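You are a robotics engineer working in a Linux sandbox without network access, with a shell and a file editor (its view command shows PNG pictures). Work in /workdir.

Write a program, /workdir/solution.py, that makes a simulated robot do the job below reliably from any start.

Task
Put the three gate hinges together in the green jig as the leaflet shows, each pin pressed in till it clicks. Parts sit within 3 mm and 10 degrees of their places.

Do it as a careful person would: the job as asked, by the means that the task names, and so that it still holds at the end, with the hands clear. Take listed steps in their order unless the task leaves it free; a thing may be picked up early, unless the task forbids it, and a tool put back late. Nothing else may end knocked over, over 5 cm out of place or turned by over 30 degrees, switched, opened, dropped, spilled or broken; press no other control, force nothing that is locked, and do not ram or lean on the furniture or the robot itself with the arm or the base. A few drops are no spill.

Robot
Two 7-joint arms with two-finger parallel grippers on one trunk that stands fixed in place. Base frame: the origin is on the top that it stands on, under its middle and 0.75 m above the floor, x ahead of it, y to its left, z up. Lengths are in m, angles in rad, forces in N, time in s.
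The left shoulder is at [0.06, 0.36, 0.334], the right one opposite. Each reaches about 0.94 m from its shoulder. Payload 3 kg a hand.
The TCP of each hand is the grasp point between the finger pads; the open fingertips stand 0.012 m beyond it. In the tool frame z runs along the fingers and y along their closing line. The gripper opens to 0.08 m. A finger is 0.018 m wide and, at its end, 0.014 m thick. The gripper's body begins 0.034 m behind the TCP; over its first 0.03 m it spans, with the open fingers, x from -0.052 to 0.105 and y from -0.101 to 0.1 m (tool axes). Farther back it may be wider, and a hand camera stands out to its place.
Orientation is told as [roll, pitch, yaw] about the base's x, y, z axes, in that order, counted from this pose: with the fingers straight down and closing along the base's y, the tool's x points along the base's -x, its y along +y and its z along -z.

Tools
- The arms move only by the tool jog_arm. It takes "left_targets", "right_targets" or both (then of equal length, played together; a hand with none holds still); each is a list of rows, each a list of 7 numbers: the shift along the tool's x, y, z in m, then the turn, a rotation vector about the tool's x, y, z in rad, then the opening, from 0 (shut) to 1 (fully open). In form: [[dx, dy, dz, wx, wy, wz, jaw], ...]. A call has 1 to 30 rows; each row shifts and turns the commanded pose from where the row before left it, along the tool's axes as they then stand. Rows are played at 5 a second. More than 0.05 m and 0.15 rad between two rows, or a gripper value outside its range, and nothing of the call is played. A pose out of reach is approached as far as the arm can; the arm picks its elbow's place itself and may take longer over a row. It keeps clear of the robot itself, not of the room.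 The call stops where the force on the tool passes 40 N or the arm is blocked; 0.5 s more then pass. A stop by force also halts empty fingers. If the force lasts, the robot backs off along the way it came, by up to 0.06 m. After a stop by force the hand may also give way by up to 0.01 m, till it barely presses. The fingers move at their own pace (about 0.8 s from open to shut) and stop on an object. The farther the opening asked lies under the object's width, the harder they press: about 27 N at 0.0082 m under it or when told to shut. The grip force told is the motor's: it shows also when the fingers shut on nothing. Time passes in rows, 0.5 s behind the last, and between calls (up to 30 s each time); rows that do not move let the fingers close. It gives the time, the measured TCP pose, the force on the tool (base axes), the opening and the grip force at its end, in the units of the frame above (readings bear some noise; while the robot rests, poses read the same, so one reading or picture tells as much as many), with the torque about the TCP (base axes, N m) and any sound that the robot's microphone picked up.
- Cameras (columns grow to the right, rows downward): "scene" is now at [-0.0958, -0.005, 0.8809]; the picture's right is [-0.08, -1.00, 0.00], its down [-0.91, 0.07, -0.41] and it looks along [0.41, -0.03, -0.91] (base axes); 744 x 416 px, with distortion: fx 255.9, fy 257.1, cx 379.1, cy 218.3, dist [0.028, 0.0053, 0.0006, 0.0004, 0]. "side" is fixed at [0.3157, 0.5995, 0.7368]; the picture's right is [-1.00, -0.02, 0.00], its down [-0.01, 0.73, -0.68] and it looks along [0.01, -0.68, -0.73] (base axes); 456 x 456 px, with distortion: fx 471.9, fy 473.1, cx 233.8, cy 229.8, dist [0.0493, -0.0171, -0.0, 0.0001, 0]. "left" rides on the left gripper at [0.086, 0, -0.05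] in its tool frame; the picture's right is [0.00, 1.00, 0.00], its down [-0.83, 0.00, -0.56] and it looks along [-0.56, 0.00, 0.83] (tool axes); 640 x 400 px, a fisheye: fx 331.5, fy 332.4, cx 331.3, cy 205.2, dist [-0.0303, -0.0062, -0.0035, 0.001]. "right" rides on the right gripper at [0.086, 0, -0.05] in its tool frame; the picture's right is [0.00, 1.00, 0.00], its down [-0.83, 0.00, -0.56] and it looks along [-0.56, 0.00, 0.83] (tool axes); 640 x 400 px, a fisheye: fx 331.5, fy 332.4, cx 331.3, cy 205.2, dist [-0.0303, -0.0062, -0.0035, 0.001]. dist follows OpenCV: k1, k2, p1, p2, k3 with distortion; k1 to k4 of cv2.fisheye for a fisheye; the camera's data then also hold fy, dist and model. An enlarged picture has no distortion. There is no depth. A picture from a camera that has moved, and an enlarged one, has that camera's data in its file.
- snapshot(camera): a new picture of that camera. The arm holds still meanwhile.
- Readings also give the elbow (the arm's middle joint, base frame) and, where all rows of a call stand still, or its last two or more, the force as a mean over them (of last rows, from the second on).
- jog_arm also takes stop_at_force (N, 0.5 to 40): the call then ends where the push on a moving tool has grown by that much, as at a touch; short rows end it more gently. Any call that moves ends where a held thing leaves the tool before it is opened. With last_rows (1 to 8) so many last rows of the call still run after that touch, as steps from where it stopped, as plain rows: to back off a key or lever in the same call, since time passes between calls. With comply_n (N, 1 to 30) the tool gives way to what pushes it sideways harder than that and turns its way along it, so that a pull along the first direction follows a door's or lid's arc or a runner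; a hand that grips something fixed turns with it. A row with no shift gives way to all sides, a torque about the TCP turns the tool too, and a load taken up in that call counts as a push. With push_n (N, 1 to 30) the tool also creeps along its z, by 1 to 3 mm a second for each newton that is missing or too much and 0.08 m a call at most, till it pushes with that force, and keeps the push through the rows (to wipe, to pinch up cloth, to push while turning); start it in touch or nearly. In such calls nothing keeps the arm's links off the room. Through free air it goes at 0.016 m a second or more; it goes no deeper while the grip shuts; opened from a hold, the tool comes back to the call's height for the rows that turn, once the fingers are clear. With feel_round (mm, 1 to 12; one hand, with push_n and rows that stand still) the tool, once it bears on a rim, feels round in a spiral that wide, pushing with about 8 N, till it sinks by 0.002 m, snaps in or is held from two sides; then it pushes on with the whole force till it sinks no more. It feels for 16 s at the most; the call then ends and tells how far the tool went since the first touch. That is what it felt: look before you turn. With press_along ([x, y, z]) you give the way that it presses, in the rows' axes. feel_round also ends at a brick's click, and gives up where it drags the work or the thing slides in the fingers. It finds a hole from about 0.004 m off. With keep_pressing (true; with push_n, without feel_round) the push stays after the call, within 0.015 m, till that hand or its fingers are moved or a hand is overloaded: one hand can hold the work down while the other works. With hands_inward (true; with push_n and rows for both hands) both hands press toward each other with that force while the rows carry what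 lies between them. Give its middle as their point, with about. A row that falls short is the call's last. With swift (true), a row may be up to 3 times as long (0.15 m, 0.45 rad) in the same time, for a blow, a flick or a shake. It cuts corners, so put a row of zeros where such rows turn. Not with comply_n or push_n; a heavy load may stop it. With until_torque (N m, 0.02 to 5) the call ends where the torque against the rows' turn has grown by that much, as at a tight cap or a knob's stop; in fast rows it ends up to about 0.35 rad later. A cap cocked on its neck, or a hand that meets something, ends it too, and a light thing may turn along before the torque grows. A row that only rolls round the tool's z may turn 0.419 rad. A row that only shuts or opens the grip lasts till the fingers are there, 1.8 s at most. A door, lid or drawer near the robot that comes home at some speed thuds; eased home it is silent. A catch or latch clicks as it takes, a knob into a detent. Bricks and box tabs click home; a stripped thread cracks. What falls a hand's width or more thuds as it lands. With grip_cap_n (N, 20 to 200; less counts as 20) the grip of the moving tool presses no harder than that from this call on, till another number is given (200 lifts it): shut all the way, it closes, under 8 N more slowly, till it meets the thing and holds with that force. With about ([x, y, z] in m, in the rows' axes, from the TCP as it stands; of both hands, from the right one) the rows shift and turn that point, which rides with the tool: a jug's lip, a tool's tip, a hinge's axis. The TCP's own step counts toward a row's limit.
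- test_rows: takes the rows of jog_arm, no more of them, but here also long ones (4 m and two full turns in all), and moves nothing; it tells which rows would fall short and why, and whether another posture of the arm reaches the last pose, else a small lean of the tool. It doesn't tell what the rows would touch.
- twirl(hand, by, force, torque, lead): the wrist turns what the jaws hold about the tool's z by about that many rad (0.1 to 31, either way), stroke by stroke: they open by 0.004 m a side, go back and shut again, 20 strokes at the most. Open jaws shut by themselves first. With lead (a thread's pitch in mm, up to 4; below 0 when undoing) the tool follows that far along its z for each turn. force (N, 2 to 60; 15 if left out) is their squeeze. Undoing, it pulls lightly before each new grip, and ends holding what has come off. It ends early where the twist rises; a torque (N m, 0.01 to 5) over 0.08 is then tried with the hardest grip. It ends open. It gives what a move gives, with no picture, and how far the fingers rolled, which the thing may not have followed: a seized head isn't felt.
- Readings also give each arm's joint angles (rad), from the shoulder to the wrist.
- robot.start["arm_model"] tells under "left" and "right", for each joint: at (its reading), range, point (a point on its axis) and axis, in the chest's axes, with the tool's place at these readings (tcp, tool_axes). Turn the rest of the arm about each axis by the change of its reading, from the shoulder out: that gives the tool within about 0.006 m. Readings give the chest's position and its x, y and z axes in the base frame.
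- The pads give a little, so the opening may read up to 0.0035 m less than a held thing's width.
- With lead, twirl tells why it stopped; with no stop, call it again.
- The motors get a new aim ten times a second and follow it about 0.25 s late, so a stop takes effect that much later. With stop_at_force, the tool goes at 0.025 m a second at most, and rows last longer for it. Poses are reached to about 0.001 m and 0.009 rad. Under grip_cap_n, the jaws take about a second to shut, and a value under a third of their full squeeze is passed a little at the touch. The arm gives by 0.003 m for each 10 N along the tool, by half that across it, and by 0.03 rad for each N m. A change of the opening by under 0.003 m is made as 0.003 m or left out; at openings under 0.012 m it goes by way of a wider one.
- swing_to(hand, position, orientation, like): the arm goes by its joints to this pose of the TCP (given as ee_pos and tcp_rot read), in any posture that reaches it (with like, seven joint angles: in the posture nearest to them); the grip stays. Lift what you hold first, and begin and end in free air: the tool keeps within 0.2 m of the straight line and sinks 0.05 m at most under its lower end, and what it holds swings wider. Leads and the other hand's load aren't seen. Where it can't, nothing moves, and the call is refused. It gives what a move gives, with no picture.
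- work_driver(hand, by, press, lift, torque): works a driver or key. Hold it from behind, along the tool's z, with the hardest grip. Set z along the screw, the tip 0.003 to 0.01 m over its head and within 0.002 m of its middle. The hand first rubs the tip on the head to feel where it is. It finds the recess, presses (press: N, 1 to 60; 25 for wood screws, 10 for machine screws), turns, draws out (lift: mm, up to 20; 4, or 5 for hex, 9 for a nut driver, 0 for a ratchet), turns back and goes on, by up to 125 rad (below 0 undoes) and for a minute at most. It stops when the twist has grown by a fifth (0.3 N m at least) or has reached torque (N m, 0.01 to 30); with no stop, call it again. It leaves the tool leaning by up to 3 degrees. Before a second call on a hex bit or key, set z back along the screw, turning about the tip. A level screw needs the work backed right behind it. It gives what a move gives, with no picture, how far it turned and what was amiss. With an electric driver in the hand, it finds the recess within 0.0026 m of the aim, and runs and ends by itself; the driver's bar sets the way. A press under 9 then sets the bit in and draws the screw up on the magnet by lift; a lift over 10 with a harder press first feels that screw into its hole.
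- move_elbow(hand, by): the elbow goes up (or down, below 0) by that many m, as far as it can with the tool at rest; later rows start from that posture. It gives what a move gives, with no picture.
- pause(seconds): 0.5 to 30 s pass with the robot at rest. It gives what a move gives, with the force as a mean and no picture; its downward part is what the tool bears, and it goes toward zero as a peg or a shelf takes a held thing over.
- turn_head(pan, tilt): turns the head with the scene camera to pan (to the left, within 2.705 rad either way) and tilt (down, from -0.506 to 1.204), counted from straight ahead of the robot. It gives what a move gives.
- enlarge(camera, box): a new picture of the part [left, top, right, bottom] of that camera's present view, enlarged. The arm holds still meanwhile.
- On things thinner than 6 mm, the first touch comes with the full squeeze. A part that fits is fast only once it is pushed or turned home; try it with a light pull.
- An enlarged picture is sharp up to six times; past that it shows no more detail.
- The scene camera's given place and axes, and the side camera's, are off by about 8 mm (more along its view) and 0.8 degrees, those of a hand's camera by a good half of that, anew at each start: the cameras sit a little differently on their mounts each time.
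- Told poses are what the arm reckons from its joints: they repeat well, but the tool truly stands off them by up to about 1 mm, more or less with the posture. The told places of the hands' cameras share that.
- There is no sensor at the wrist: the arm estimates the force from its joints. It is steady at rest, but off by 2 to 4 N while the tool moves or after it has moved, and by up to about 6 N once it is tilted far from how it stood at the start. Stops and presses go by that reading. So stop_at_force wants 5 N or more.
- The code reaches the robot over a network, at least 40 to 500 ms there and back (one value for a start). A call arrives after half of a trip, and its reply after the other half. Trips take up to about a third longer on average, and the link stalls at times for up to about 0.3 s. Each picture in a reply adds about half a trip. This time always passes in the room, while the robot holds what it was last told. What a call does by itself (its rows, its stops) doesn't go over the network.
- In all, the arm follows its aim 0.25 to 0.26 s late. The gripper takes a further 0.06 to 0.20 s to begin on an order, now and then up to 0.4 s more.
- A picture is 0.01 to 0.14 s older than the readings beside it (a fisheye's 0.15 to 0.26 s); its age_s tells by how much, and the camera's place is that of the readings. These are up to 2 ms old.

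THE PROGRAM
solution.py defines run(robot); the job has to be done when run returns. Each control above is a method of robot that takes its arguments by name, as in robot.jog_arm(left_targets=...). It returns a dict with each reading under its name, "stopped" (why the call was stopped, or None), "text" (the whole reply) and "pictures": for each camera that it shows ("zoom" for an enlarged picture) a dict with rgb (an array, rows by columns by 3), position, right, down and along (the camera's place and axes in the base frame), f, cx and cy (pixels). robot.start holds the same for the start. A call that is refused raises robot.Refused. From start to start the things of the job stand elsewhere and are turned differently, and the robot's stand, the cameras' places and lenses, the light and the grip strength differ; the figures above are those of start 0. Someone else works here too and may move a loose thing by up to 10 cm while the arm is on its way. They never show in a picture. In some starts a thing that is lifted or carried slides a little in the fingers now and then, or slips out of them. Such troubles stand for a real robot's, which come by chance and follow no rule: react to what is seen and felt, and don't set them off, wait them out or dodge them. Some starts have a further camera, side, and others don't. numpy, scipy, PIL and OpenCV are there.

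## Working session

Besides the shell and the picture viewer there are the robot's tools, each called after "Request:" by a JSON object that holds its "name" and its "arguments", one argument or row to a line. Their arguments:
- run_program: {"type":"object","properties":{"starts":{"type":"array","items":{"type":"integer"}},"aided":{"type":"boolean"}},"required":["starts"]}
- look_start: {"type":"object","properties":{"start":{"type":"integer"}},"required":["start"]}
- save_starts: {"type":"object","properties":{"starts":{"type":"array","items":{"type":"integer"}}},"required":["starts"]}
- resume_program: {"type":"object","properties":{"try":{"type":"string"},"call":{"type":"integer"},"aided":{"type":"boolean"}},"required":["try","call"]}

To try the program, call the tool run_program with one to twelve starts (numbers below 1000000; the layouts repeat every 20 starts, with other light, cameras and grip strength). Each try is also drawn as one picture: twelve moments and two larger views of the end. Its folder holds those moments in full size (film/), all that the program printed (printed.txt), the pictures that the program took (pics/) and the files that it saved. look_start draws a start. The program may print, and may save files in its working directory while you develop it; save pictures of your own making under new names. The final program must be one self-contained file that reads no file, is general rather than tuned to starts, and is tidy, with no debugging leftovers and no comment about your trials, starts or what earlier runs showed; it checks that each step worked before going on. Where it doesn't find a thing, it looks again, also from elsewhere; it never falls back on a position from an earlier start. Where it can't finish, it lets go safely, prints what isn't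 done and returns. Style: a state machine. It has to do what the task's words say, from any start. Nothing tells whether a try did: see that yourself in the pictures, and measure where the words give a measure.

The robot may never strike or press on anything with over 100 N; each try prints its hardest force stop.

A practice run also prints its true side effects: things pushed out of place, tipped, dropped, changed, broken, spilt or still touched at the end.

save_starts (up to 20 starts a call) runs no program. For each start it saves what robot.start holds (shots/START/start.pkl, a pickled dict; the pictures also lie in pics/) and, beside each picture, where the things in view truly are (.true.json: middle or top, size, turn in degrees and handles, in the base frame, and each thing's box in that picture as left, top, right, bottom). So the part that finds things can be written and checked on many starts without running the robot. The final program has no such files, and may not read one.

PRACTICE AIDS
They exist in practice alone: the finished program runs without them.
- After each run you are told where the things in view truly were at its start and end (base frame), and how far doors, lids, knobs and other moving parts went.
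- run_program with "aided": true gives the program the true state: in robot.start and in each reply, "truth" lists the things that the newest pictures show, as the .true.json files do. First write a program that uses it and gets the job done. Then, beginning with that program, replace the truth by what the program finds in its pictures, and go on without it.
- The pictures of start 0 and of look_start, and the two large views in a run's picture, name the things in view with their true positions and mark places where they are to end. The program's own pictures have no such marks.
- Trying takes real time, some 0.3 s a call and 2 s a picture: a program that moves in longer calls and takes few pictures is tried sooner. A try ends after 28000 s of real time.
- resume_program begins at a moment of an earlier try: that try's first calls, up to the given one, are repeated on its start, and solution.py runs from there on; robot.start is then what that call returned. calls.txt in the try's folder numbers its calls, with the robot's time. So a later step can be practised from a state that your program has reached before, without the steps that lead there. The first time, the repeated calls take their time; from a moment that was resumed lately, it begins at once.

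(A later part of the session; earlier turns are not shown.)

Request:
{"name": "run_program", "arguments": {
  "starts": [31,32,33,34,35,36,37,38,39,25,27,29],
  "aided": true
}}

```text
start 31: the program ran to its end; ended at 463 s after 353 calls; force stops 0; side effects: none; picture: runs/017_start31/film.png
truly, at the start (base frame, m): hinge jig middle [0.256, -0.017, 0.014], turned -54.0 degrees; small lower leaf middle [0.236, 0.205, 0.032], turned -95.0 degrees; small nylon washer middle [0.263, -0.377, 0.023], turned -104.0 degrees; small upper leaf middle [0.382, 0.332, 0.039], turned -95.0 degrees; medium lower leaf middle [0.253, 0.344, 0.036], turned -95.0 degrees; medium nylon washer middle [0.291, -0.261, 0.023], turned -104.0 degrees; medium upper leaf middle [0.372, 0.262, 0.043], turned -95.0 degrees; large lower leaf middle [0.25, 0.274, 0.039], turned -95.0 degrees; large nylon washer middle [0.277, -0.319, 0.023], turned -104.0 degrees; large upper leaf middle [0.362, 0.193, 0.048], turned -95.0 degrees; small hinge pin middle [0.355, -0.338, 0.037], turned -14.0 degrees; medium hinge pin middle [0.341, -0.396, 0.037], turned -14.0 degrees; large hinge pin middle [0.369, -0.279, 0.037], turned -14.0 degrees; hinge leaflet middle [0.57, -0.075, 0.133], turned -84.0 degrees; hinge leaf board middle [0.307, 0.268, 0.006], turned -95.0 degrees; hinge pin board middle [0.316, -0.328, 0.014], turned -104.0 degrees
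truly, at the end (base frame, m): hinge jig middle [0.256, -0.017, 0.014], turned -54.0 degrees; small lower leaf middle [0.211, 0.055, 0.033], turned -55.0 degrees; small nylon washer middle [0.194, 0.043, 0.057], turned -111.0 degrees; small upper leaf middle [0.177, 0.03, 0.087], turned -54.0 degrees; medium lower leaf middle [0.264, -0.012, 0.037], turned -55.0 degrees; medium nylon washer middle [0.244, -0.027, 0.064], turned -103.0 degrees; medium upper leaf middle [0.223, -0.042, 0.098], turned -54.0 degrees; large lower leaf middle [0.317, -0.079, 0.04], turned -55.0 degrees; large nylon washer middle [0.294, -0.095, 0.071], turned -84.0 degrees; large upper leaf middle [0.27, -0.112, 0.109], turned -54.0 degrees; small hinge pin middle [0.194, 0.043, 0.058], turned -5.0 degrees; medium hinge pin middle [0.244, -0.027, 0.065], turned -4.0 degrees; large hinge pin middle [0.294, -0.095, 0.072], turned -17.0 degrees

start 32: the program ran to its end; ended at 511 s after 341 calls; force stops 0; side effects: none; picture: runs/017_start32/film.png
truly, at the start (base frame, m): hinge jig middle [0.297, -0.023, 0.014], turned 34.0 degrees; small lower leaf middle [0.247, 0.176, 0.032], turned -85.0 degrees; small nylon washer middle [0.309, -0.379, 0.023], turned -84.0 degrees; small upper leaf middle [0.367, 0.327, 0.039], turned -85.0 degrees; medium lower leaf middle [0.238, 0.315, 0.036], turned -85.0 degrees; medium nylon washer middle [0.297, -0.26, 0.023], turned -84.0 degrees; medium upper leaf middle [0.37, 0.256, 0.043], turned -85.0 degrees; large lower leaf middle [0.248, 0.246, 0.039], turned -85.0 degrees; large nylon washer middle [0.303, -0.319, 0.023], turned -84.0 degrees; large upper leaf middle [0.373, 0.186, 0.048], turned -85.0 degrees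; small hinge pin middle [0.383, -0.311, 0.037], turned 6.0 degrees; medium hinge pin middle [0.389, -0.371, 0.037], turned 6.0 degrees; large hinge pin middle [0.377, -0.251, 0.037], turned 6.0 degrees; hinge leaflet middle [0.579, -0.055, 0.133], turned -96.0 degrees; hinge leaf board middle [0.305, 0.251, 0.006], turned -85.0 degrees; hinge pin board middle [0.343, -0.315, 0.014], turned -84.0 degrees
truly, at the end (base frame, m): hinge jig middle [0.297, -0.023, 0.014], turned 34.0 degrees; small lower leaf middle [0.223, -0.065, 0.033], turned 34.0 degrees; small nylon washer middle [0.234, -0.082, 0.057], turned -76.0 degrees; small upper leaf middle [0.246, -0.1, 0.087], turned 34.0 degrees; medium lower leaf middle [0.291, -0.015, 0.037], turned 35.0 degrees; medium nylon washer middle [0.305, -0.035, 0.064], turned -56.0 degrees; medium upper leaf middle [0.319, -0.056, 0.098], turned 34.0 degrees; large lower leaf middle [0.359, 0.037, 0.04], turned 35.0 degrees; large nylon washer middle [0.374, 0.013, 0.071], turned -55.0 degrees; large upper leaf middle [0.391, -0.01, 0.109], turned 35.0 degrees; small hinge pin middle [0.234, -0.082, 0.058], turned 7.0 degrees; medium hinge pin middle [0.305, -0.035, 0.065], turned 6.0 degrees; large hinge pin middle [0.375, 0.013, 0.072], turned 25.0 degrees

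start 33: the program ran to its end; ended at 520 s after 355 calls; force stops 0; side effects: none; picture: runs/017_start33/film.png
truly, at the start (base frame, m): hinge jig middle [0.271, -0.142, 0.014], turned -21.0 degrees; small lower leaf middle [0.253, 0.06, 0.032], turned -83.0 degrees; small nylon washer middle [0.244, -0.426, 0.023], turned -92.0 degrees; small upper leaf middle [0.367, 0.215, 0.039], turned -83.0 degrees; medium lower leaf middle [0.238, 0.199, 0.036], turned -83.0 degrees; medium nylon washer middle [0.248, -0.306, 0.023], turned -92.0 degrees; medium upper leaf middle [0.372, 0.145, 0.043], turned -83.0 degrees; large lower leaf middle [0.251, 0.13, 0.039], turned -83.0 degrees; large nylon washer middle [0.246, -0.366, 0.023], turned -92.0 degrees; large upper leaf middle [0.378, 0.076, 0.048], turned -83.0 degrees; small hinge pin middle [0.326, -0.369, 0.037], turned -2.0 degrees; medium hinge pin middle [0.323, -0.429, 0.037], turned -2.0 degrees; large hinge pin middle [0.328, -0.309, 0.037], turned -2.0 degrees; hinge leaflet middle [0.563, -0.146, 0.133], turned -90.0 degrees; hinge pin board middle [0.286, -0.367, 0.014], turned -92.0 degrees
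truly, at the end (base frame, m): hinge jig middle [0.271, -0.142, 0.014], turned -21.0 degrees; small lower leaf middle [0.194, -0.105, 0.033], turned -21.0 degrees; small nylon washer middle [0.187, -0.125, 0.057], turned -126.0 degrees; small upper leaf middle [0.179, -0.146, 0.086], turned -21.0 degrees; medium lower leaf middle [0.275, -0.133, 0.037], turned -21.0 degrees; medium nylon washer middle [0.266, -0.157, 0.064], turned -87.0 degrees; medium upper leaf middle [0.257, -0.18, 0.098], turned -21.0 degrees; large lower leaf middle [0.355, -0.161, 0.04], turned -21.0 degrees; large nylon washer middle [0.345, -0.187, 0.071], turned -71.0 degrees; large upper leaf middle [0.335, -0.214, 0.109], turned -21.0 degrees; small hinge pin middle [0.186, -0.125, 0.058], turned -10.0 degrees; medium hinge pin middle [0.266, -0.157, 0.065], turned 9.0 degrees; large hinge pin middle [0.345, -0.187, 0.072], turned 9.0 degrees

start 34: the program ran to its end; ended at 543 s after 379 calls; force stops 0; side effects: none; picture: runs/017_start34/film.png
truly, at the start (base frame, m): hinge jig middle [0.288, -0.007, 0.014], turned 140.0 degrees; small lower leaf middle [0.251, 0.18, 0.032], turned -90.0 degrees; small nylon washer middle [0.197, -0.336, 0.023], turned -115.0 degrees; small upper leaf middle [0.384, 0.32, 0.039], turned -90.0 degrees; medium lower leaf middle [0.254, 0.32, 0.036], turned -90.0 degrees; medium nylon washer middle [0.248, -0.227, 0.023], turned -115.0 degrees; medium upper leaf middle [0.38, 0.25, 0.043], turned -90.0 degrees; large lower leaf middle [0.258, 0.25, 0.039], turned -90.0 degrees; large nylon washer middle [0.223, -0.281, 0.023], turned -115.0 degrees; large upper leaf middle [0.377, 0.18, 0.048], turned -90.0 degrees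; small hinge pin middle [0.295, -0.315, 0.037], turned -25.0 degrees; medium hinge pin middle [0.27, -0.37, 0.037], turned -25.0 degrees; large hinge pin middle [0.321, -0.261, 0.037], turned -25.0 degrees; hinge leaflet middle [0.569, -0.09, 0.133], turned -82.0 degrees; hinge pin board middle [0.259, -0.298, 0.014], turned -115.0 degrees; hinge leaf board middle [0.315, 0.25, 0.006], turned -90.0 degrees
truly, at the end (base frame, m): hinge jig middle [0.288, -0.007, 0.014], turned 140.0 degrees; small lower leaf middle [0.35, -0.067, 0.033], turned 140.0 degrees; small nylon washer middle [0.363, -0.051, 0.057], turned -91.0 degrees; small upper leaf middle [0.377, -0.034, 0.086], turned 140.0 degrees; medium lower leaf middle [0.282, -0.015, 0.037], turned 140.0 degrees; medium nylon washer middle [0.298, 0.004, 0.064], turned -90.0 degrees; medium upper leaf middle [0.314, 0.023, 0.098], turned 140.0 degrees; large lower leaf middle [0.215, 0.038, 0.04], turned 139.0 degrees; large nylon washer middle [0.233, 0.059, 0.071], turned -91.0 degrees; large upper leaf middle [0.252, 0.08, 0.109], turned 140.0 degrees; small hinge pin middle [0.363, -0.051, 0.058], turned -9.0 degrees; medium hinge pin middle [0.298, 0.003, 0.065], turned 8.0 degrees; large hinge pin middle [0.233, 0.059, 0.072], turned 169.0 degrees

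start 35: the program ran to its end; ended at 602 s after 409 calls; force stops 0; side effects: none; picture: runs/017_start35/film.png
truly, at the start (base frame, m): hinge jig middle [0.226, -0.048, 0.014], turned 28.0 degrees; small lower leaf middle [0.201, 0.18, 0.032], turned -90.0 degrees; small nylon washer middle [0.206, -0.349, 0.023], turned -112.0 degrees; small upper leaf middle [0.335, 0.32, 0.039], turned -90.0 degrees; medium lower leaf middle [0.205, 0.32, 0.036], turned -90.0 degrees; medium nylon washer middle [0.25, -0.238, 0.023], turned -112.0 degrees; medium upper leaf middle [0.331, 0.25, 0.043], turned -90.0 degrees; large lower leaf middle [0.208, 0.25, 0.039], turned -90.0 degrees; large nylon washer middle [0.228, -0.294, 0.023], turned -112.0 degrees; large upper leaf middle [0.327, 0.18, 0.048], turned -90.0 degrees; small hinge pin middle [0.302, -0.324, 0.037], turned -22.0 degrees; medium hinge pin middle [0.28, -0.379, 0.037], turned -22.0 degrees; large hinge pin middle [0.325, -0.268, 0.037], turned -22.0 degrees; hinge leaflet middle [0.524, -0.055, 0.133], turned -86.0 degrees; hinge leaf board middle [0.265, 0.25, 0.006], turned -90.0 degrees
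truly, at the end (base frame, m): hinge jig middle [0.226, -0.048, 0.014], turned 28.0 degrees; small lower leaf middle [0.148, -0.081, 0.033], turned 28.0 degrees; small nylon washer middle [0.157, -0.1, 0.057], turned 178.0 degrees; small upper leaf middle [0.167, -0.12, 0.086], turned 28.0 degrees; medium lower leaf middle [0.222, -0.039, 0.037], turned 28.0 degrees; medium nylon washer middle [0.233, -0.061, 0.064], turned -108.0 degrees; medium upper leaf middle [0.245, -0.083, 0.098], turned 29.0 degrees; large lower leaf middle [0.295, 0.004, 0.04], turned 28.0 degrees; large nylon washer middle [0.309, -0.021, 0.071], turned -81.0 degrees; large upper leaf middle [0.322, -0.047, 0.109], turned 28.0 degrees; small hinge pin middle [0.158, -0.1, 0.058], turned -17.0 degrees; medium hinge pin middle [0.233, -0.061, 0.065], turned -3.0 degrees; large hinge pin middle [0.308, -0.021, 0.072], turned 3.0 degrees

start 36: the program ran to its end; ended at 404 s after 343 calls; force stops 0; side effects: none; picture: runs/017_start36/film.png
truly, at the start (base frame, m): hinge jig middle [0.268, -0.056, 0.014], turned 161.0 degrees; small lower leaf middle [0.236, 0.127, 0.032], turned -87.0 degrees; small nylon washer middle [0.295, -0.423, 0.023], turned -74.0 degrees; small upper leaf middle [0.362, 0.273, 0.039], turned -87.0 degrees; medium lower leaf middle [0.233, 0.267, 0.036], turned -87.0 degrees; medium nylon washer middle [0.262, -0.308, 0.023], turned -74.0 degrees; medium upper leaf middle [0.362, 0.203, 0.043], turned -87.0 degrees; large lower leaf middle [0.24, 0.197, 0.039], turned -87.0 degrees; large nylon washer middle [0.278, -0.365, 0.023], turned -74.0 degrees; large upper leaf middle [0.362, 0.133, 0.048], turned -87.0 degrees;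 small hinge pin middle [0.355, -0.343, 0.037], turned 16.0 degrees; medium hinge pin middle [0.372, -0.4, 0.037], turned 16.0 degrees; large hinge pin middle [0.338, -0.285, 0.037], turned 16.0 degrees; hinge leaflet middle [0.548, 0.016, 0.133], turned -93.0 degrees; hinge leaf board middle [0.297, 0.199, 0.006], turned -87.0 degrees; hinge pin board middle [0.317, -0.354, 0.014], turned -74.0 degrees
truly, at the end (base frame, m): hinge jig middle [0.268, -0.056, 0.014], turned 161.0 degrees; small lower leaf middle [0.346, -0.09, 0.033], turned 161.0 degrees; small nylon washer middle [0.353, -0.07, 0.057], turned -49.0 degrees; small upper leaf middle [0.361, -0.05, 0.087], turned 160.0 degrees; medium lower leaf middle [0.265, -0.066, 0.037], turned 161.0 degrees; medium nylon washer middle [0.273, -0.042, 0.064], turned -49.0 degrees; medium upper leaf middle [0.281, -0.019, 0.098], turned 161.0 degrees; large lower leaf middle [0.183, -0.041, 0.04], turned 161.0 degrees; large nylon washer middle [0.192, -0.014, 0.071], turned -68.0 degrees; large upper leaf middle [0.202, 0.012, 0.109], turned 161.0 degrees; small hinge pin middle [0.353, -0.07, 0.058], turned 32.0 degrees; medium hinge pin middle [0.273, -0.043, 0.065], turned 31.0 degrees; large hinge pin middle [0.193, -0.015, 0.072], turned 12.0 degrees

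start 37: the program ran to its end; ended at 476 s after 358 calls; force stops 0; side effects: none; picture: runs/017_start37/film.png
truly, at the start (base frame, m): hinge jig middle [0.295, -0.025, 0.014], turned -90.0 degrees; small lower leaf middle [0.239, 0.189, 0.032], turned -95.0 degrees; small nylon washer middle [0.212, -0.37, 0.023], turned -92.0 degrees; small upper leaf middle [0.384, 0.316, 0.039], turned -95.0 degrees; medium lower leaf middle [0.255, 0.328, 0.036], turned -95.0 degrees; medium nylon washer middle [0.215, -0.25, 0.023], turned -92.0 degrees; medium upper leaf middle [0.374, 0.247, 0.043], turned -95.0 degrees; large lower leaf middle [0.252, 0.258, 0.039], turned -95.0 degrees; large nylon washer middle [0.213, -0.31, 0.023], turned -92.0 degrees; large upper leaf middle [0.364, 0.177, 0.048], turned -95.0 degrees; small hinge pin middle [0.293, -0.312, 0.037], turned -2.0 degrees; medium hinge pin middle [0.291, -0.372, 0.037], turned -2.0 degrees; large hinge pin middle [0.295, -0.252, 0.037], turned -2.0 degrees; hinge leaflet middle [0.531, -0.102, 0.133], turned -86.0 degrees; hinge leaf board middle [0.309, 0.253, 0.006], turned -95.0 degrees; hinge pin board middle [0.253, -0.311, 0.014], turned -92.0 degrees
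truly, at the end (base frame, m): hinge jig middle [0.295, -0.025, 0.014], turned -90.0 degrees; small lower leaf middle [0.302, 0.06, 0.033], turned -90.0 degrees; small nylon washer middle [0.281, 0.06, 0.057], turned -178.0 degrees; small upper leaf middle [0.259, 0.06, 0.087], turned -90.0 degrees; medium lower leaf middle [0.304, -0.025, 0.037], turned -91.0 degrees; medium nylon washer middle [0.28, -0.025, 0.064], turned -58.0 degrees; medium upper leaf middle [0.255, -0.026, 0.098], turned -90.0 degrees; large lower leaf middle [0.308, -0.11, 0.04], turned -90.0 degrees; large nylon washer middle [0.279, -0.11, 0.071], turned -114.0 degrees; large upper leaf middle [0.251, -0.11, 0.11], turned -90.0 degrees; small hinge pin middle [0.281, 0.06, 0.058], turned 21.0 degrees; medium hinge pin middle [0.28, -0.025, 0.065], turned 21.0 degrees; large hinge pin middle [0.279, -0.11, 0.072], turned 1.0 degrees

start 38: the program ran to its end; ended at 558 s after 338 calls; force stops 0; side effects: none; picture: runs/017_start38/film.png
truly, at the start (base frame, m): hinge jig middle [0.273, 0.017, 0.014], turned 160.0 degrees; small lower leaf middle [0.239, 0.191, 0.032], turned -91.0 degrees; small nylon washer middle [0.248, -0.4, 0.023], turned -64.0 degrees; small upper leaf middle [0.374, 0.329, 0.039], turned -91.0 degrees; medium lower leaf middle [0.245, 0.331, 0.036], turned -91.0 degrees; medium nylon washer middle [0.195, -0.292, 0.023], turned -64.0 degrees; medium upper leaf middle [0.37, 0.259, 0.043], turned -91.0 degrees; large lower leaf middle [0.247, 0.261, 0.039], turned -91.0 degrees; large nylon washer middle [0.221, -0.346, 0.023], turned -64.0 degrees; large upper leaf middle [0.365, 0.189, 0.048], turned -91.0 degrees; small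 hinge pin middle [0.293, -0.311, 0.037], turned 26.0 degrees; medium hinge pin middle [0.32, -0.365, 0.037], turned 26.0 degrees; large hinge pin middle [0.267, -0.257, 0.037], turned 26.0 degrees; hinge leaflet middle [0.582, 0.044, 0.133], turned -87.0 degrees; hinge leaf board middle [0.304, 0.26, 0.006], turned -91.0 degrees
truly, at the end (base frame, m): hinge jig middle [0.273, 0.017, 0.014], turned 160.0 degrees; small lower leaf middle [0.351, -0.018, 0.033], turned 160.0 degrees; small nylon washer middle [0.358, 0.002, 0.057], turned -34.0 degrees; small upper leaf middle [0.366, 0.022, 0.087], turned 160.0 degrees; medium lower leaf middle [0.27, 0.008, 0.037], turned 161.0 degrees; medium nylon washer middle [0.278, 0.031, 0.064], turned -112.0 degrees; medium upper leaf middle [0.286, 0.055, 0.098], turned 161.0 degrees; large lower leaf middle [0.189, 0.034, 0.04], turned 159.0 degrees; large nylon washer middle [0.198, 0.06, 0.071], turned -150.0 degrees; large upper leaf middle [0.209, 0.087, 0.109], turned 160.0 degrees; small hinge pin middle [0.358, 0.002, 0.058], turned 50.0 degrees; medium hinge pin middle [0.278, 0.031, 0.065], turned 48.0 degrees; large hinge pin middle [0.199, 0.06, 0.072], turned -91.0 degrees

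start 39: the program ran to its end; ended at 532 s after 338 calls; force stops 0; side effects: none; picture: runs/017_start39/film.png
truly, at the start (base frame, m): hinge jig middle [0.245, -0.075, 0.014], turned -90.0 degrees; small lower leaf middle [0.186, 0.113, 0.032], turned -88.0 degrees; small nylon washer middle [0.186, -0.399, 0.023], turned -100.0 degrees; small upper leaf middle [0.315, 0.256, 0.039], turned -88.0 degrees; medium lower leaf middle [0.186, 0.253, 0.036], turned -88.0 degrees; medium nylon washer middle [0.205, -0.281, 0.023], turned -100.0 degrees; medium upper leaf middle [0.314, 0.186, 0.043], turned -88.0 degrees; large lower leaf middle [0.191, 0.183, 0.039], turned -88.0 degrees; large nylon washer middle [0.196, -0.34, 0.023], turned -100.0 degrees; large upper leaf middle [0.312, 0.116, 0.048], turned -88.0 degrees; small hinge pin middle [0.274, -0.353, 0.037], turned -10.0 degrees; medium hinge pin middle [0.264, -0.412, 0.037], turned -10.0 degrees; large hinge pin middle [0.284, -0.294, 0.037], turned -10.0 degrees; hinge leaflet middle [0.522, -0.111, 0.133], turned -85.0 degrees; hinge pin board middle [0.235, -0.346, 0.014], turned -100.0 degrees; hinge leaf board middle [0.248, 0.185, 0.006], turned -88.0 degrees
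truly, at the end (base frame, m): hinge jig middle [0.245, -0.075, 0.014], turned -90.0 degrees; small lower leaf middle [0.251, 0.01, 0.033], turned -89.0 degrees; small nylon washer middle [0.23, 0.009, 0.057], turned -179.0 degrees; small upper leaf middle [0.208, 0.009, 0.087], turned -90.0 degrees; medium lower leaf middle [0.186, 0.253, 0.036], turned -88.0 degrees; medium nylon washer middle [0.205, -0.281, 0.023], turned -100.0 degrees; medium upper leaf middle [0.314, 0.186, 0.043], turned -88.0 degrees; large lower leaf middle [0.258, -0.16, 0.04], turned -90.0 degrees; large nylon washer middle [0.231, -0.16, 0.071], turned -120.0 degrees; large upper leaf middle [0.201, -0.16, 0.109], turned -90.0 degrees; small hinge pin middle [0.23, 0.009, 0.058], turned 19.0 degrees; medium hinge pin middle [0.264, -0.412, 0.037], turned -10.0 degrees; large hinge pin middle [0.23, -0.16, 0.072], turned 1.0 degrees

start 25: the program ran to its end; ended at 440 s after 350 calls; force stops 0; side effects: none; picture: runs/017_start25/film.png
truly, at the start (base frame, m): hinge jig middle [0.24, -0.015, 0.014], turned 78.0 degrees; small lower leaf middle [0.251, 0.18, 0.032], turned -90.0 degrees; small nylon washer middle [0.263, -0.394, 0.023], turned -67.0 degrees; small upper leaf middle [0.384, 0.32, 0.039], turned -90.0 degrees; medium lower leaf middle [0.254, 0.32, 0.036], turned -90.0 degrees; medium nylon washer middle [0.216, -0.284, 0.023], turned -67.0 degrees; medium upper leaf middle [0.38, 0.25, 0.043], turned -90.0 degrees; large lower leaf middle [0.258, 0.25, 0.039], turned -90.0 degrees; large nylon washer middle [0.24, -0.339, 0.023], turned -67.0 degrees; large upper leaf middle [0.377, 0.18, 0.048], turned -90.0 degrees; small hinge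 pin middle [0.313, -0.307, 0.037], turned 23.0 degrees; medium hinge pin middle [0.337, -0.362, 0.037], turned 23.0 degrees; large hinge pin middle [0.289, -0.252, 0.037], turned 23.0 degrees; hinge leaflet middle [0.572, 0.079, 0.133], turned -94.0 degrees; hinge leaf board middle [0.315, 0.25, 0.006], turned -90.0 degrees
truly, at the end (base frame, m): hinge jig middle [0.24, -0.015, 0.014], turned 78.0 degrees; small lower leaf middle [0.216, -0.096, 0.033], turned 78.0 degrees; small nylon washer middle [0.237, -0.101, 0.057], turned -53.0 degrees; small upper leaf middle [0.257, -0.106, 0.086], turned 78.0 degrees; medium lower leaf middle [0.23, -0.012, 0.037], turned 77.0 degrees; medium nylon washer middle [0.254, -0.018, 0.064], turned -30.0 degrees; medium upper leaf middle [0.279, -0.024, 0.098], turned 77.0 degrees; large lower leaf middle [0.246, 0.071, 0.04], turned 78.0 degrees; large nylon washer middle [0.273, 0.065, 0.071], turned 8.0 degrees; large upper leaf middle [0.301, 0.059, 0.109], turned 78.0 degrees; small hinge pin middle [0.236, -0.101, 0.058], turned 28.0 degrees; medium hinge pin middle [0.254, -0.018, 0.065], turned 28.0 degrees; large hinge pin middle [0.273, 0.065, 0.072], turned 29.0 degrees

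start 27: the program ran to its end; ended at 487 s after 346 calls; force stops 0; side effects: none; picture: runs/017_start27/film.png
truly, at the start (base frame, m): hinge jig middle [0.317, -0.014, 0.014], turned 80.0 degrees; small lower leaf middle [0.229, 0.222, 0.032], turned -102.0 degrees; small nylon washer middle [0.226, -0.374, 0.023], turned -87.0 degrees; small upper leaf middle [0.388, 0.331, 0.039], turned -102.0 degrees; medium lower leaf middle [0.261, 0.358, 0.036], turned -102.0 degrees; medium nylon washer middle [0.22, -0.254, 0.023], turned -87.0 degrees; medium upper leaf middle [0.37, 0.263, 0.043], turned -102.0 degrees; large lower leaf middle [0.25, 0.289, 0.039], turned -102.0 degrees; large nylon washer middle [0.223, -0.314, 0.023], turned -87.0 degrees; large upper leaf middle [0.352, 0.196, 0.048], turned -102.0 degrees; small hinge pin middle [0.303, -0.31, 0.037], turned 3.0 degrees; medium hinge pin middle [0.306, -0.37, 0.037], turned 3.0 degrees; large hinge pin middle [0.3, -0.25, 0.037], turned 3.0 degrees; hinge leaflet middle [0.566, -0.107, 0.133], turned -85.0 degrees; hinge leaf board middle [0.306, 0.277, 0.006], turned -102.0 degrees; hinge pin board middle [0.263, -0.312, 0.014], turned -87.0 degrees
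truly, at the end (base frame, m): hinge jig middle [0.317, -0.015, 0.014], turned 80.0 degrees; small lower leaf middle [0.297, -0.097, 0.033], turned 81.0 degrees; small nylon washer middle [0.318, -0.101, 0.057], turned -71.0 degrees; small upper leaf middle [0.339, -0.105, 0.087], turned 81.0 degrees; medium lower leaf middle [0.307, -0.012, 0.037], turned 80.0 degrees; medium nylon washer middle [0.331, -0.017, 0.064], turned -50.0 degrees; medium upper leaf middle [0.356, -0.021, 0.098], turned 81.0 degrees; large lower leaf middle [0.319, 0.072, 0.04], turned 80.0 degrees; large nylon washer middle [0.347, 0.067, 0.071], turned -28.0 degrees; large upper leaf middle [0.375, 0.062, 0.109], turned 80.0 degrees; small hinge pin middle [0.318, -0.101, 0.058], turned 10.0 degrees; medium hinge pin middle [0.332, -0.017, 0.065], turned 30.0 degrees; large hinge pin middle [0.346, 0.067, 0.072], turned 29.0 degrees

start 29: the program ran to its end; ended at 393 s after 345 calls; force stops 0; side effects: none; picture: runs/017_start29/film.png
truly, at the start (base frame, m): hinge jig middle [0.323, 0.024, 0.014], turned -175.0 degrees; small lower leaf middle [0.233, 0.168, 0.032], turned -94.0 degrees; small nylon washer middle [0.201, -0.344, 0.023], turned -93.0 degrees; small upper leaf middle [0.376, 0.298, 0.039], turned -94.0 degrees; medium lower leaf middle [0.247, 0.308, 0.036], turned -94.0 degrees; medium nylon washer middle [0.208, -0.224, 0.023], turned -93.0 degrees; medium upper leaf middle [0.367, 0.229, 0.043], turned -94.0 degrees; large lower leaf middle [0.245, 0.238, 0.039], turned -94.0 degrees; large nylon washer middle [0.204, -0.284, 0.023], turned -93.0 degrees; large upper leaf middle [0.359, 0.159, 0.048], turned -94.0 degrees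; small hinge pin middle [0.284, -0.288, 0.037], turned -3.0 degrees; medium hinge pin middle [0.281, -0.348, 0.037], turned -3.0 degrees; large hinge pin middle [0.287, -0.228, 0.037], turned -3.0 degrees; hinge leaflet middle [0.579, -0.051, 0.133], turned -87.0 degrees; hinge leaf board middle [0.302, 0.233, 0.006], turned -94.0 degrees; hinge pin board middle [0.244, -0.286, 0.014], turned -93.0 degrees
truly, at the end (base frame, m): hinge jig middle [0.323, 0.024, 0.014], turned -175.0 degrees; small lower leaf middle [0.409, 0.025, 0.033], turned -175.0 degrees; small nylon washer middle [0.407, 0.046, 0.057], turned -79.0 degrees; small upper leaf middle [0.406, 0.067, 0.086], turned -176.0 degrees; medium lower leaf middle [0.324, 0.015, 0.037], turned -175.0 degrees; medium nylon washer middle [0.322, 0.038, 0.064], turned -45.0 degrees; medium upper leaf middle [0.32, 0.064, 0.098], turned -175.0 degrees; large lower leaf middle [0.24, 0.004, 0.04], turned -175.0 degrees; large nylon washer middle [0.238, 0.032, 0.071], turned -166.0 degrees; large upper leaf middle [0.235, 0.06, 0.109], turned -175.0 degrees; small hinge pin middle [0.407, 0.046, 0.058], turned 36.0 degrees; medium hinge pin middle [0.322, 0.039, 0.065], turned 35.0 degrees; large hinge pin middle [0.238, 0.032, 0.072], turned 14.0 degrees
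```

```bash
cd /workdir && ls && wc -l src/* job2.py devlib.py harness.py dev.py && cat src/a_head.py src/b_geom.py src/c_kin.py src/d_space.py
```

```text
brief.sh
build.sh
cam0.py
core.py
dev.py
devlib.py
dimfit.py
dimfit2.py
dimshapes.py
exp1.py
exp1run.py
exp2run.py
exp3.py
exp4.py
exp5.py
harness.py
insp.txt
inspect0.py
job1.py
job2.py
kin.py
mont.py
pics
r_a.txt
r_b.txt
reach.py
reach2.py
runs
scan.py
shots
solution.py
src
start0
t1.py
t10.py
t11.py
t12.py
t13.py
t14.py
t15.py
t16.py
t2.py
t3.py
t4.py
t5.py
t6.py
t7.py
t8.py
t9.py
truth.py
x1.py
xlib.py
xlib2.py
   15 src/a_head.py
   65 src/b_geom.py
   98 src/c_kin.py
  135 src/d_space.py
   88 src/e_rig.py
   64 src/f_shape.py
  195 src/g_things.py
  191 src/h_sight.py
   71 src/h_sweep.py
  110 src/i_pilot.py
  186 job2.py
   27 devlib.py
   31 harness.py
   50 dev.py
 1326 total
"""Assemble three lift-off gate hinges in their jig."""

from collections import namedtuple
from itertools import product

import cv2
import numpy as np
from scipy.ndimage import gaussian_filter1d, maximum_filter1d, minimum_filter1d
from scipy.optimize import least_squares
from scipy.spatial.transform import Rotation

HANDS = ("left", "right")
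OTHER = {"left": "right", "right": "left"}
UP = np.array([0.0, 0.0, 1.0])
MM = 0.001


# ---------------------------------------------------------------- poses

POINTING_DOWN = np.diag([-1.0, 1.0, -1.0])


def unit(v):
    return v / (np.linalg.norm(v, axis=-1, keepdims=True) + 1e-12)


def wrap(angle):
    return (angle + np.pi) % (2 * np.pi) - np.pi


def turn(rotvec):
    return Rotation.from_rotvec(rotvec).as_matrix()


def about_z(angle):
    return turn(np.multiply.outer(angle, UP))


def transposed(m):
    return np.swapaxes(m, -1, -2)


def pose(place=(0, 0, 0), axes=np.eye(3)):
    result = np.eye(4)
    result[:3, :3], result[:3, 3] = axes, place
    return result


def standing(x, y, z, yaw=0.0):
    return pose((x, y, z), about_z(yaw))


def shifted(frame, by):
    return pose(by) @ frame


def inverse(frame):
    return np.linalg.inv(frame)


def apply(frame, points):
    return np.asarray(points) @ frame[:3, :3].T + frame[:3, 3]


def yaw_of(frame):
    return np.arctan2(frame[1, 0], frame[0, 0])


def lean_of(frame):
    return np.arccos(np.clip(frame[2, 2], -1, 1))


def difference(a, b):
    """Shift and turn that lead from pose a to pose b, in the outer axes."""
    return np.r_[b[:3, 3] - a[:3, 3], Rotation.from_matrix(b[:3, :3] @ a[:3, :3].T).as_rotvec()]


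def nudged(frame, step):
    """The pose shifted and turned about its own origin, in the outer axes."""
    return pose(frame[:3, 3] + step[:3], turn(step[3:]) @ frame[:3, :3])


# ---------------------------------------------------------------- arm model

LINK_A = (0, 0, 0, 0.0825, -0.0825, 0, 0.088)
LINK_D = (0.333, 0, 0.316, 0, 0.384, 0, 0)
LINK_TWIST = turn(np.outer((0, -1, 1, 1, -1, 1, 1), (np.pi / 2, 0, 0)))
TOOL_LENGTH = 0.207
ARM_FOOT = {"left": np.array([0.06, 0.36, 0.001]), "right": np.array([0.06, -0.36, 0.001])}
JOINT_SIGN = {"left": np.array([-1, 1, -1, -1, -1, -1, -1]), "right": np.array([1, 1, 1, -1, 1, -1, 1])}
JOINT_ZERO = {"left": np.array([0, 0, 0, 0, 0, np.pi, -np.pi / 4]),
              "right": np.array([0, 0, 0, 0, 0, np.pi, np.pi / 4])}
JOINT_LOW = np.array([-2.862, -1.727, -2.862, 0.105, -2.862, -0.575, -3.647])
JOINT_HIGH = np.array([2.862, 1.727, 2.862, 3.036, 2.862, 3.124, 2.076])

# Balls (x, y, z, radius) that cover the seven links and the gripper's body.
LINK_BALLS = (
    [(0, -.075, 0, .055), (0, -.03, 0, .058), (0, -.04, -.06, .055), (0, -.015, -.11, .057), (0, 0, -.16, .057)],
    [(0, 0, .03, .058), (0, 0, .075, .055), (0, -.06, .04, .055), (0, -.11, .015, .057), (0, -.16, 0, .057)],
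    [(0, 0, -.1, .057), (.02, .01, -.055, .055), (.0825, .06, 0, .053), (.0825, .025, 0, .055)],
    [(0, 0, .025, .055), (0, 0, .06, .053), (-.0825, .1, 0, .056), (-.06, .055, .015, .054)],
    [(0, 0, -.22, .056), (0, .035, -.18, .045), (0, .07, -.13, .036), (0, .085, -.09, .034),
     (0, .09, -.05, .036), (0, .08, 0, .048), (0, .04, 0, .048)],
    [(0, 0, .005, .049), (.045, 0, .005, .047), (.088, .04, 0, .043), (.088, -.01, 0, .045)],
    [(0, 0, .075, .044), (.04, .04, .083, .026), (.058, .058, .083, .022)],
    [(0, y, -.088, .031) for y in (-.074, -.037, 0, .037, .074)]
    + [(0, y, -.058, .024) for y in (-.08, -.053, -.027, 0, .027, .053, .08)]
    + [(0, -.091, -.046, .014), (0, .091, -.046, .014), (-.029, 0, -.058, .024), (.029, 0, -.058, .024)]
    + [(.096, -.012, -.045, .009), (.096, .012, -.045, .009), (.093, 0, -.064, .02), (.06, 0, -.075, .018)],
)
BALL_LINK = np.array([link for link, balls in enumerate(LINK_BALLS, 1) for _ in balls])
BALLS = np.array([ball for balls in LINK_BALLS for ball in balls])


def link_frames(hand, joints):
    """Frames of the foot, the links and the tool, for each row of joint angles."""
    angles = np.atleast_2d(joints) * JOINT_SIGN[hand] + JOINT_ZERO[hand]
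    frames = np.tile(pose(ARM_FOOT[hand]), (len(angles), 9, 1, 1))
    step = np.tile(np.eye(4), (len(angles), 1, 1))
    for i, twist in enumerate(LINK_TWIST):
        step[:, :3, :3] = twist @ about_z(angles[:, i])
        step[:, :3, 3] = twist @ (LINK_A[i], 0, LINK_D[i])
        frames[:, i + 1] = frames[:, i] @ step
    frames[:, 8] = frames[:, 7] @ standing(0, 0, TOOL_LENGTH, np.pi - JOINT_ZERO[hand][6])
    return frames


def postures(hand, tool, count=72):
    """Joint angles that put the tool at a pose, sampled along the last joint."""
    sign, zero = JOINT_SIGN[hand], JOINT_ZERO[hand]
    t7 = np.linspace(JOINT_LOW[6], JOINT_HIGH[6], count) * sign[6] + zero[6]
    axes6 = tool[:3, :3] @ about_z(zero[6] - np.pi) @ transposed(LINK_TWIST[6] @ about_z(t7))
    wrist = tool[:3, 3] - TOOL_LENGTH * tool[:3, 2] - LINK_A[6] * axes6[:, :, 0]
    back = np.einsum("nji,nj->ni", axes6, ARM_FOOT[hand] + LINK_D[0] * UP - wrist)
    upper, fore = np.hypot(LINK_D[2], LINK_A[3]), np.hypot(LINK_D[4], LINK_A[3])
    cosine = (upper ** 2 + fore ** 2 - (back ** 2).sum(1)) / (2 * upper * fore)
    t4 = (np.arccos(np.clip(cosine, -1, 1)) - np.pi
          - np.arctan2(LINK_A[3], LINK_D[2]) - np.arctan2(LINK_A[3], LINK_D[4]))
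    elbow = LINK_TWIST[3] @ about_z(t4)
    shoulder = np.einsum("nji,j->ni", elbow, (-LINK_A[3], 0, -LINK_D[2])) - (LINK_A[4], LINK_D[4], 0)
    sine = back[:, 2] / shoulder[:, 0]
    reached = (np.abs(cosine) < 1) & (np.abs(sine) < 1)
    middle, found = (JOINT_LOW + JOINT_HIGH) / 2, []
    first = np.arcsin(np.clip(sine, -1, 1))
    for t5 in (first, np.pi - first):
        t6 = np.arctan2(shoulder[:, 1], shoulder[:, 0] * np.cos(t5)) - np.arctan2(back[:, 1], back[:, 0])
        axes3 = axes6 @ transposed(elbow @ LINK_TWIST[4] @ about_z(t5) @ LINK_TWIST[5] @ about_z(t6))
        for side in (1, -1):
            t1 = np.arctan2(side * axes3[:, 1, 2], side * axes3[:, 0, 2])
            t2 = side * np.arccos(np.clip(axes3[:, 2, 2], -1, 1))
            t3 = np.arctan2(side * axes3[:, 2, 1], -side * axes3[:, 2, 0])
            joints = wrap((np.stack([t1, t2, t3, t4, t5, t6, t7], 1) - zero) * sign - middle) + middle
            found.append(joints[reached & (joint_room(joints) > 0)])
    return np.concatenate(found)


def joint_room(joints):
    return np.minimum(joints - JOINT_LOW, JOINT_HIGH - joints).min(-1)


def glide(hand, joints, goals):
    """Postures along straight tool moves (one goal for each row of joints), by least joint motion."""
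    joints = np.atleast_2d(joints)
    goals = np.broadcast_to(goals, (len(joints), 4, 4))

    def gap(tools):
        twist = Rotation.from_matrix(goals[:, :3, :3] @ transposed(tools[:, :3, :3])).as_rotvec()
        return np.c_[goals[:, :3, 3] - tools[:, :3, 3], twist]

    steps = 2 + int((np.abs(gap(link_frames(hand, joints)[:, 8])) / ((0.01,) * 3 + (0.1,) * 3)).max())
    track = [joints]
    for left in [*range(steps, 0, -1), 1]:
        frames = link_frames(hand, track[-1])
        axes = frames[:, 1:8, :3, 2] * JOINT_SIGN[hand][:, None]
        rates = np.concatenate([np.cross(axes, frames[:, 8:, :3, 3] - frames[:, 1:8, :3, 3]), axes], 2)
        weights = np.linalg.solve(transposed(rates) @ rates + 1e-6 * np.eye(6), gap(frames[:, 8])[..., None] / left)
        track.append(track[-1] + (rates @ weights)[..., 0])
    return np.stack(track, 1)


# ---------------------------------------------------------------- free space

SELF_PAIRS = np.nonzero((BALL_LINK[:, None] <= 2) & (BALL_LINK[None] >= 5)
                        | (BALL_LINK[:, None] == 5) & (BALLS[:, None, 2] < -0.1) & (BALL_LINK[None] == 8))
MOVING = BALL_LINK >= 3
GAP_ROBOT, GAP_THINGS, GAP_JOINT = 0.023, 0.004, 0.04

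# The robot keeps a wide sleeve round each forearm free of the other arm and of the head's mast.
SLEEVE = np.array([(0, 0, z, 0.122) for z in (0, -0.06, -0.12, -0.19, -0.26)])
FOOT_DRUM, FOOT_RADIUS = (0.052, 0.36, 0.124), 0.087
MAST = np.linspace((0, 0, 0.1, -0.006), (-0.07, 0, 0.6, -0.006), 10)


def block(frame, low, high):
    """An obstacle: a box between two corners in the given frame."""
    low, high = np.array(low, float), np.array(high, float)
    return frame @ pose((low + high) / 2), (high - low) / 2


FIXTURES = [
    block(pose(), (-0.11, -0.024, 0), (0.074, 0.024, 0.097)),
    block(pose(), (-0.05, -0.05, 0), (0.05, 0.05, 0.05)),
    block(pose((0, 0, 0.09), turn((0, -0.14, 0))), (-0.025, -0.025, 0), (0.025, 0.025, 0.9)),
    block(pose((-0.1, 0, 0.9)), (-0.08, -0.1, -0.08), (0.08, 0.1, 0.1)),
]


def finger_balls(opening):
    return np.array([(0, side * (opening / 2 + out), z, radius) for side in (-1, 1)
                     for out, z, radius in ((.007, .003, .009), (.009, -.01, .011), (.016, -.025, .013))])


def ball_places(frames, links, balls):
    frames = frames[:, links]
    return np.einsum("nkij,kj->nki", frames[..., :3, :3], balls[:, :3]) + frames[..., :3, 3]


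def box_gaps(places, radii, boxes):
    """Least distance between balls and boxes, for each row of places."""
    least = np.full(len(places), np.inf)
    for frame, half in boxes:
        outside = np.abs((places - frame[:3, 3]) @ frame[:3, :3]) - half
        gaps = np.linalg.norm(np.maximum(outside, 0), axis=2) + np.minimum(outside.max(2), 0) - radii
        least = np.minimum(least, gaps.min(1))
    return least


def ball_gaps(places, radii, balls):
    """Least distance between moving balls and fixed ones, for each row of places."""
    squares = (places ** 2).sum(2)[..., None] + (balls[:, :3] ** 2).sum(1) - 2 * places @ balls[:, :3].T
    return ((np.sqrt(np.abs(squares)) - balls[:, 3]).min(2) - radii).min(1)


def foot_gaps(places, radii):
    """Least distance between balls and the drums that the robot keeps free round the feet of its arms."""
    out = np.hypot(places[..., 0] - FOOT_DRUM[0], np.abs(places[..., 1]) - FOOT_DRUM[1]) - FOOT_RADIUS
    return (np.hypot(np.maximum(out, 0), np.maximum(places[..., 2] - FOOT_DRUM[2], 0)) - radii).min(1)


class Space:
    """Where one arm may go while the other stands still; without other_joints, as if that were away.

    extra are the balls that ride on the tool: its fingers and its load. A bolder arm goes nearer to things."""

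    def __init__(self, hand, other_joints, boxes, extra, boldness=3.0):
        self.hand, self.boxes, self.extra, self.boldness = hand, FIXTURES + boxes, extra, boldness
        self.other = MAST
        if other_joints is not None:
            frames = link_frames(OTHER[hand], other_joints)
            links, balls = np.r_[BALL_LINK, [5] * len(SLEEVE), 8], np.r_[BALLS, SLEEVE, [(0, 0, 0, 0.06)]]
            self.other = np.r_[MAST, np.c_[ball_places(frames, links, balls)[0], balls[:, 3]]]

    def slack(self, joints):
        """How much more room than needed each posture leaves (below 0: too little)."""
        joints = np.atleast_2d(joints)
        frames = link_frames(self.hand, joints)
        places, radii = ball_places(frames, BALL_LINK, BALLS), BALLS[:, 3]
        a, b = SELF_PAIRS
        own = (np.linalg.norm(places[:, a] - places[:, b], axis=2) - radii[a] - radii[b]).min(1)
        feet = foot_gaps(places[:, MOVING], radii[MOVING])
        places = np.concatenate([places[:, MOVING], ball_places(frames, [8] * len(self.extra), self.extra)], 1)
        radii = np.r_[radii[MOVING], self.extra[:, 3]]
        arms = ball_gaps(places, radii, self.other)
        sleeve = ball_gaps(ball_places(frames, [5] * len(SLEEVE), SLEEVE), SLEEVE[:, 3], self.other)
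        things = np.minimum(box_gaps(places, radii, self.boxes), (places[..., 2] - radii).min(1))
        return np.min([np.min([own, feet, arms, sleeve], axis=0) - GAP_ROBOT, self.boldness * (things - GAP_THINGS),
                       0.25 * (joint_room(joints) - GAP_JOINT)], axis=0)

    def route(self, start, goal, tries=900):
        """Postures between which the joints may move straight; None where there is no way."""
        ends = np.array([start, goal])
        end_slack = self.slack(ends)
        end_tools = link_frames(self.hand, ends)[:, 8, :3, 3]

        def clear(way):
            away = np.linalg.norm(link_frames(self.hand, way)[:, None, 8, :3, 3] - end_tools, axis=2)
            wanted = np.minimum((end_slack - 0.002 + 0.1 * away).min(1), 0.012)
            return (self.slack(way) >= wanted).all()

        def straight(a, b):
            way = np.linspace(a, b, 3 + int(np.abs(b - a) @ (12, 12, 12, 12, 6, 6, 4)))
            return clear(way[1::4]) and clear(way)

        def length(way):
            return (np.linalg.norm(np.diff(way, axis=0) * (1, 1, 1, 1, .6, .6, .3), axis=1) + 0.1).sum()

        if straight(start, goal):
            return [goal]
        random, trees, ways = np.random.default_rng(0), ([[start]], [[goal]]), []
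        for attempt in range(tries):
            via = start + (goal - start) * random.uniform() + random.normal(size=7) * random.uniform(0.05, 0.25 + attempt / tries)
            if not clear(via[None]):
                continue
            links = []
            for tree in trees:
                nearest = tree[:1] + sorted(tree[1:], key=lambda way: length([way[-1], via]))[:3]
                link = next((way + [via] for way in nearest if straight(way[-1], via)), None)
                if link:
                    tree.append(link)
                    links.append(link)
            if len(links) == 2:
                ways.append(links[0] + links[1][-2::-1])
            if len(ways) >= 8:
                break
        if not ways:
            return None
        way, i = min(ways, key=length), 1
        while i < len(way) - 1:
            if straight(way[i - 1], way[i + 1]):
                del way[i]
            else:
                i += 1
        return way[1:]
```

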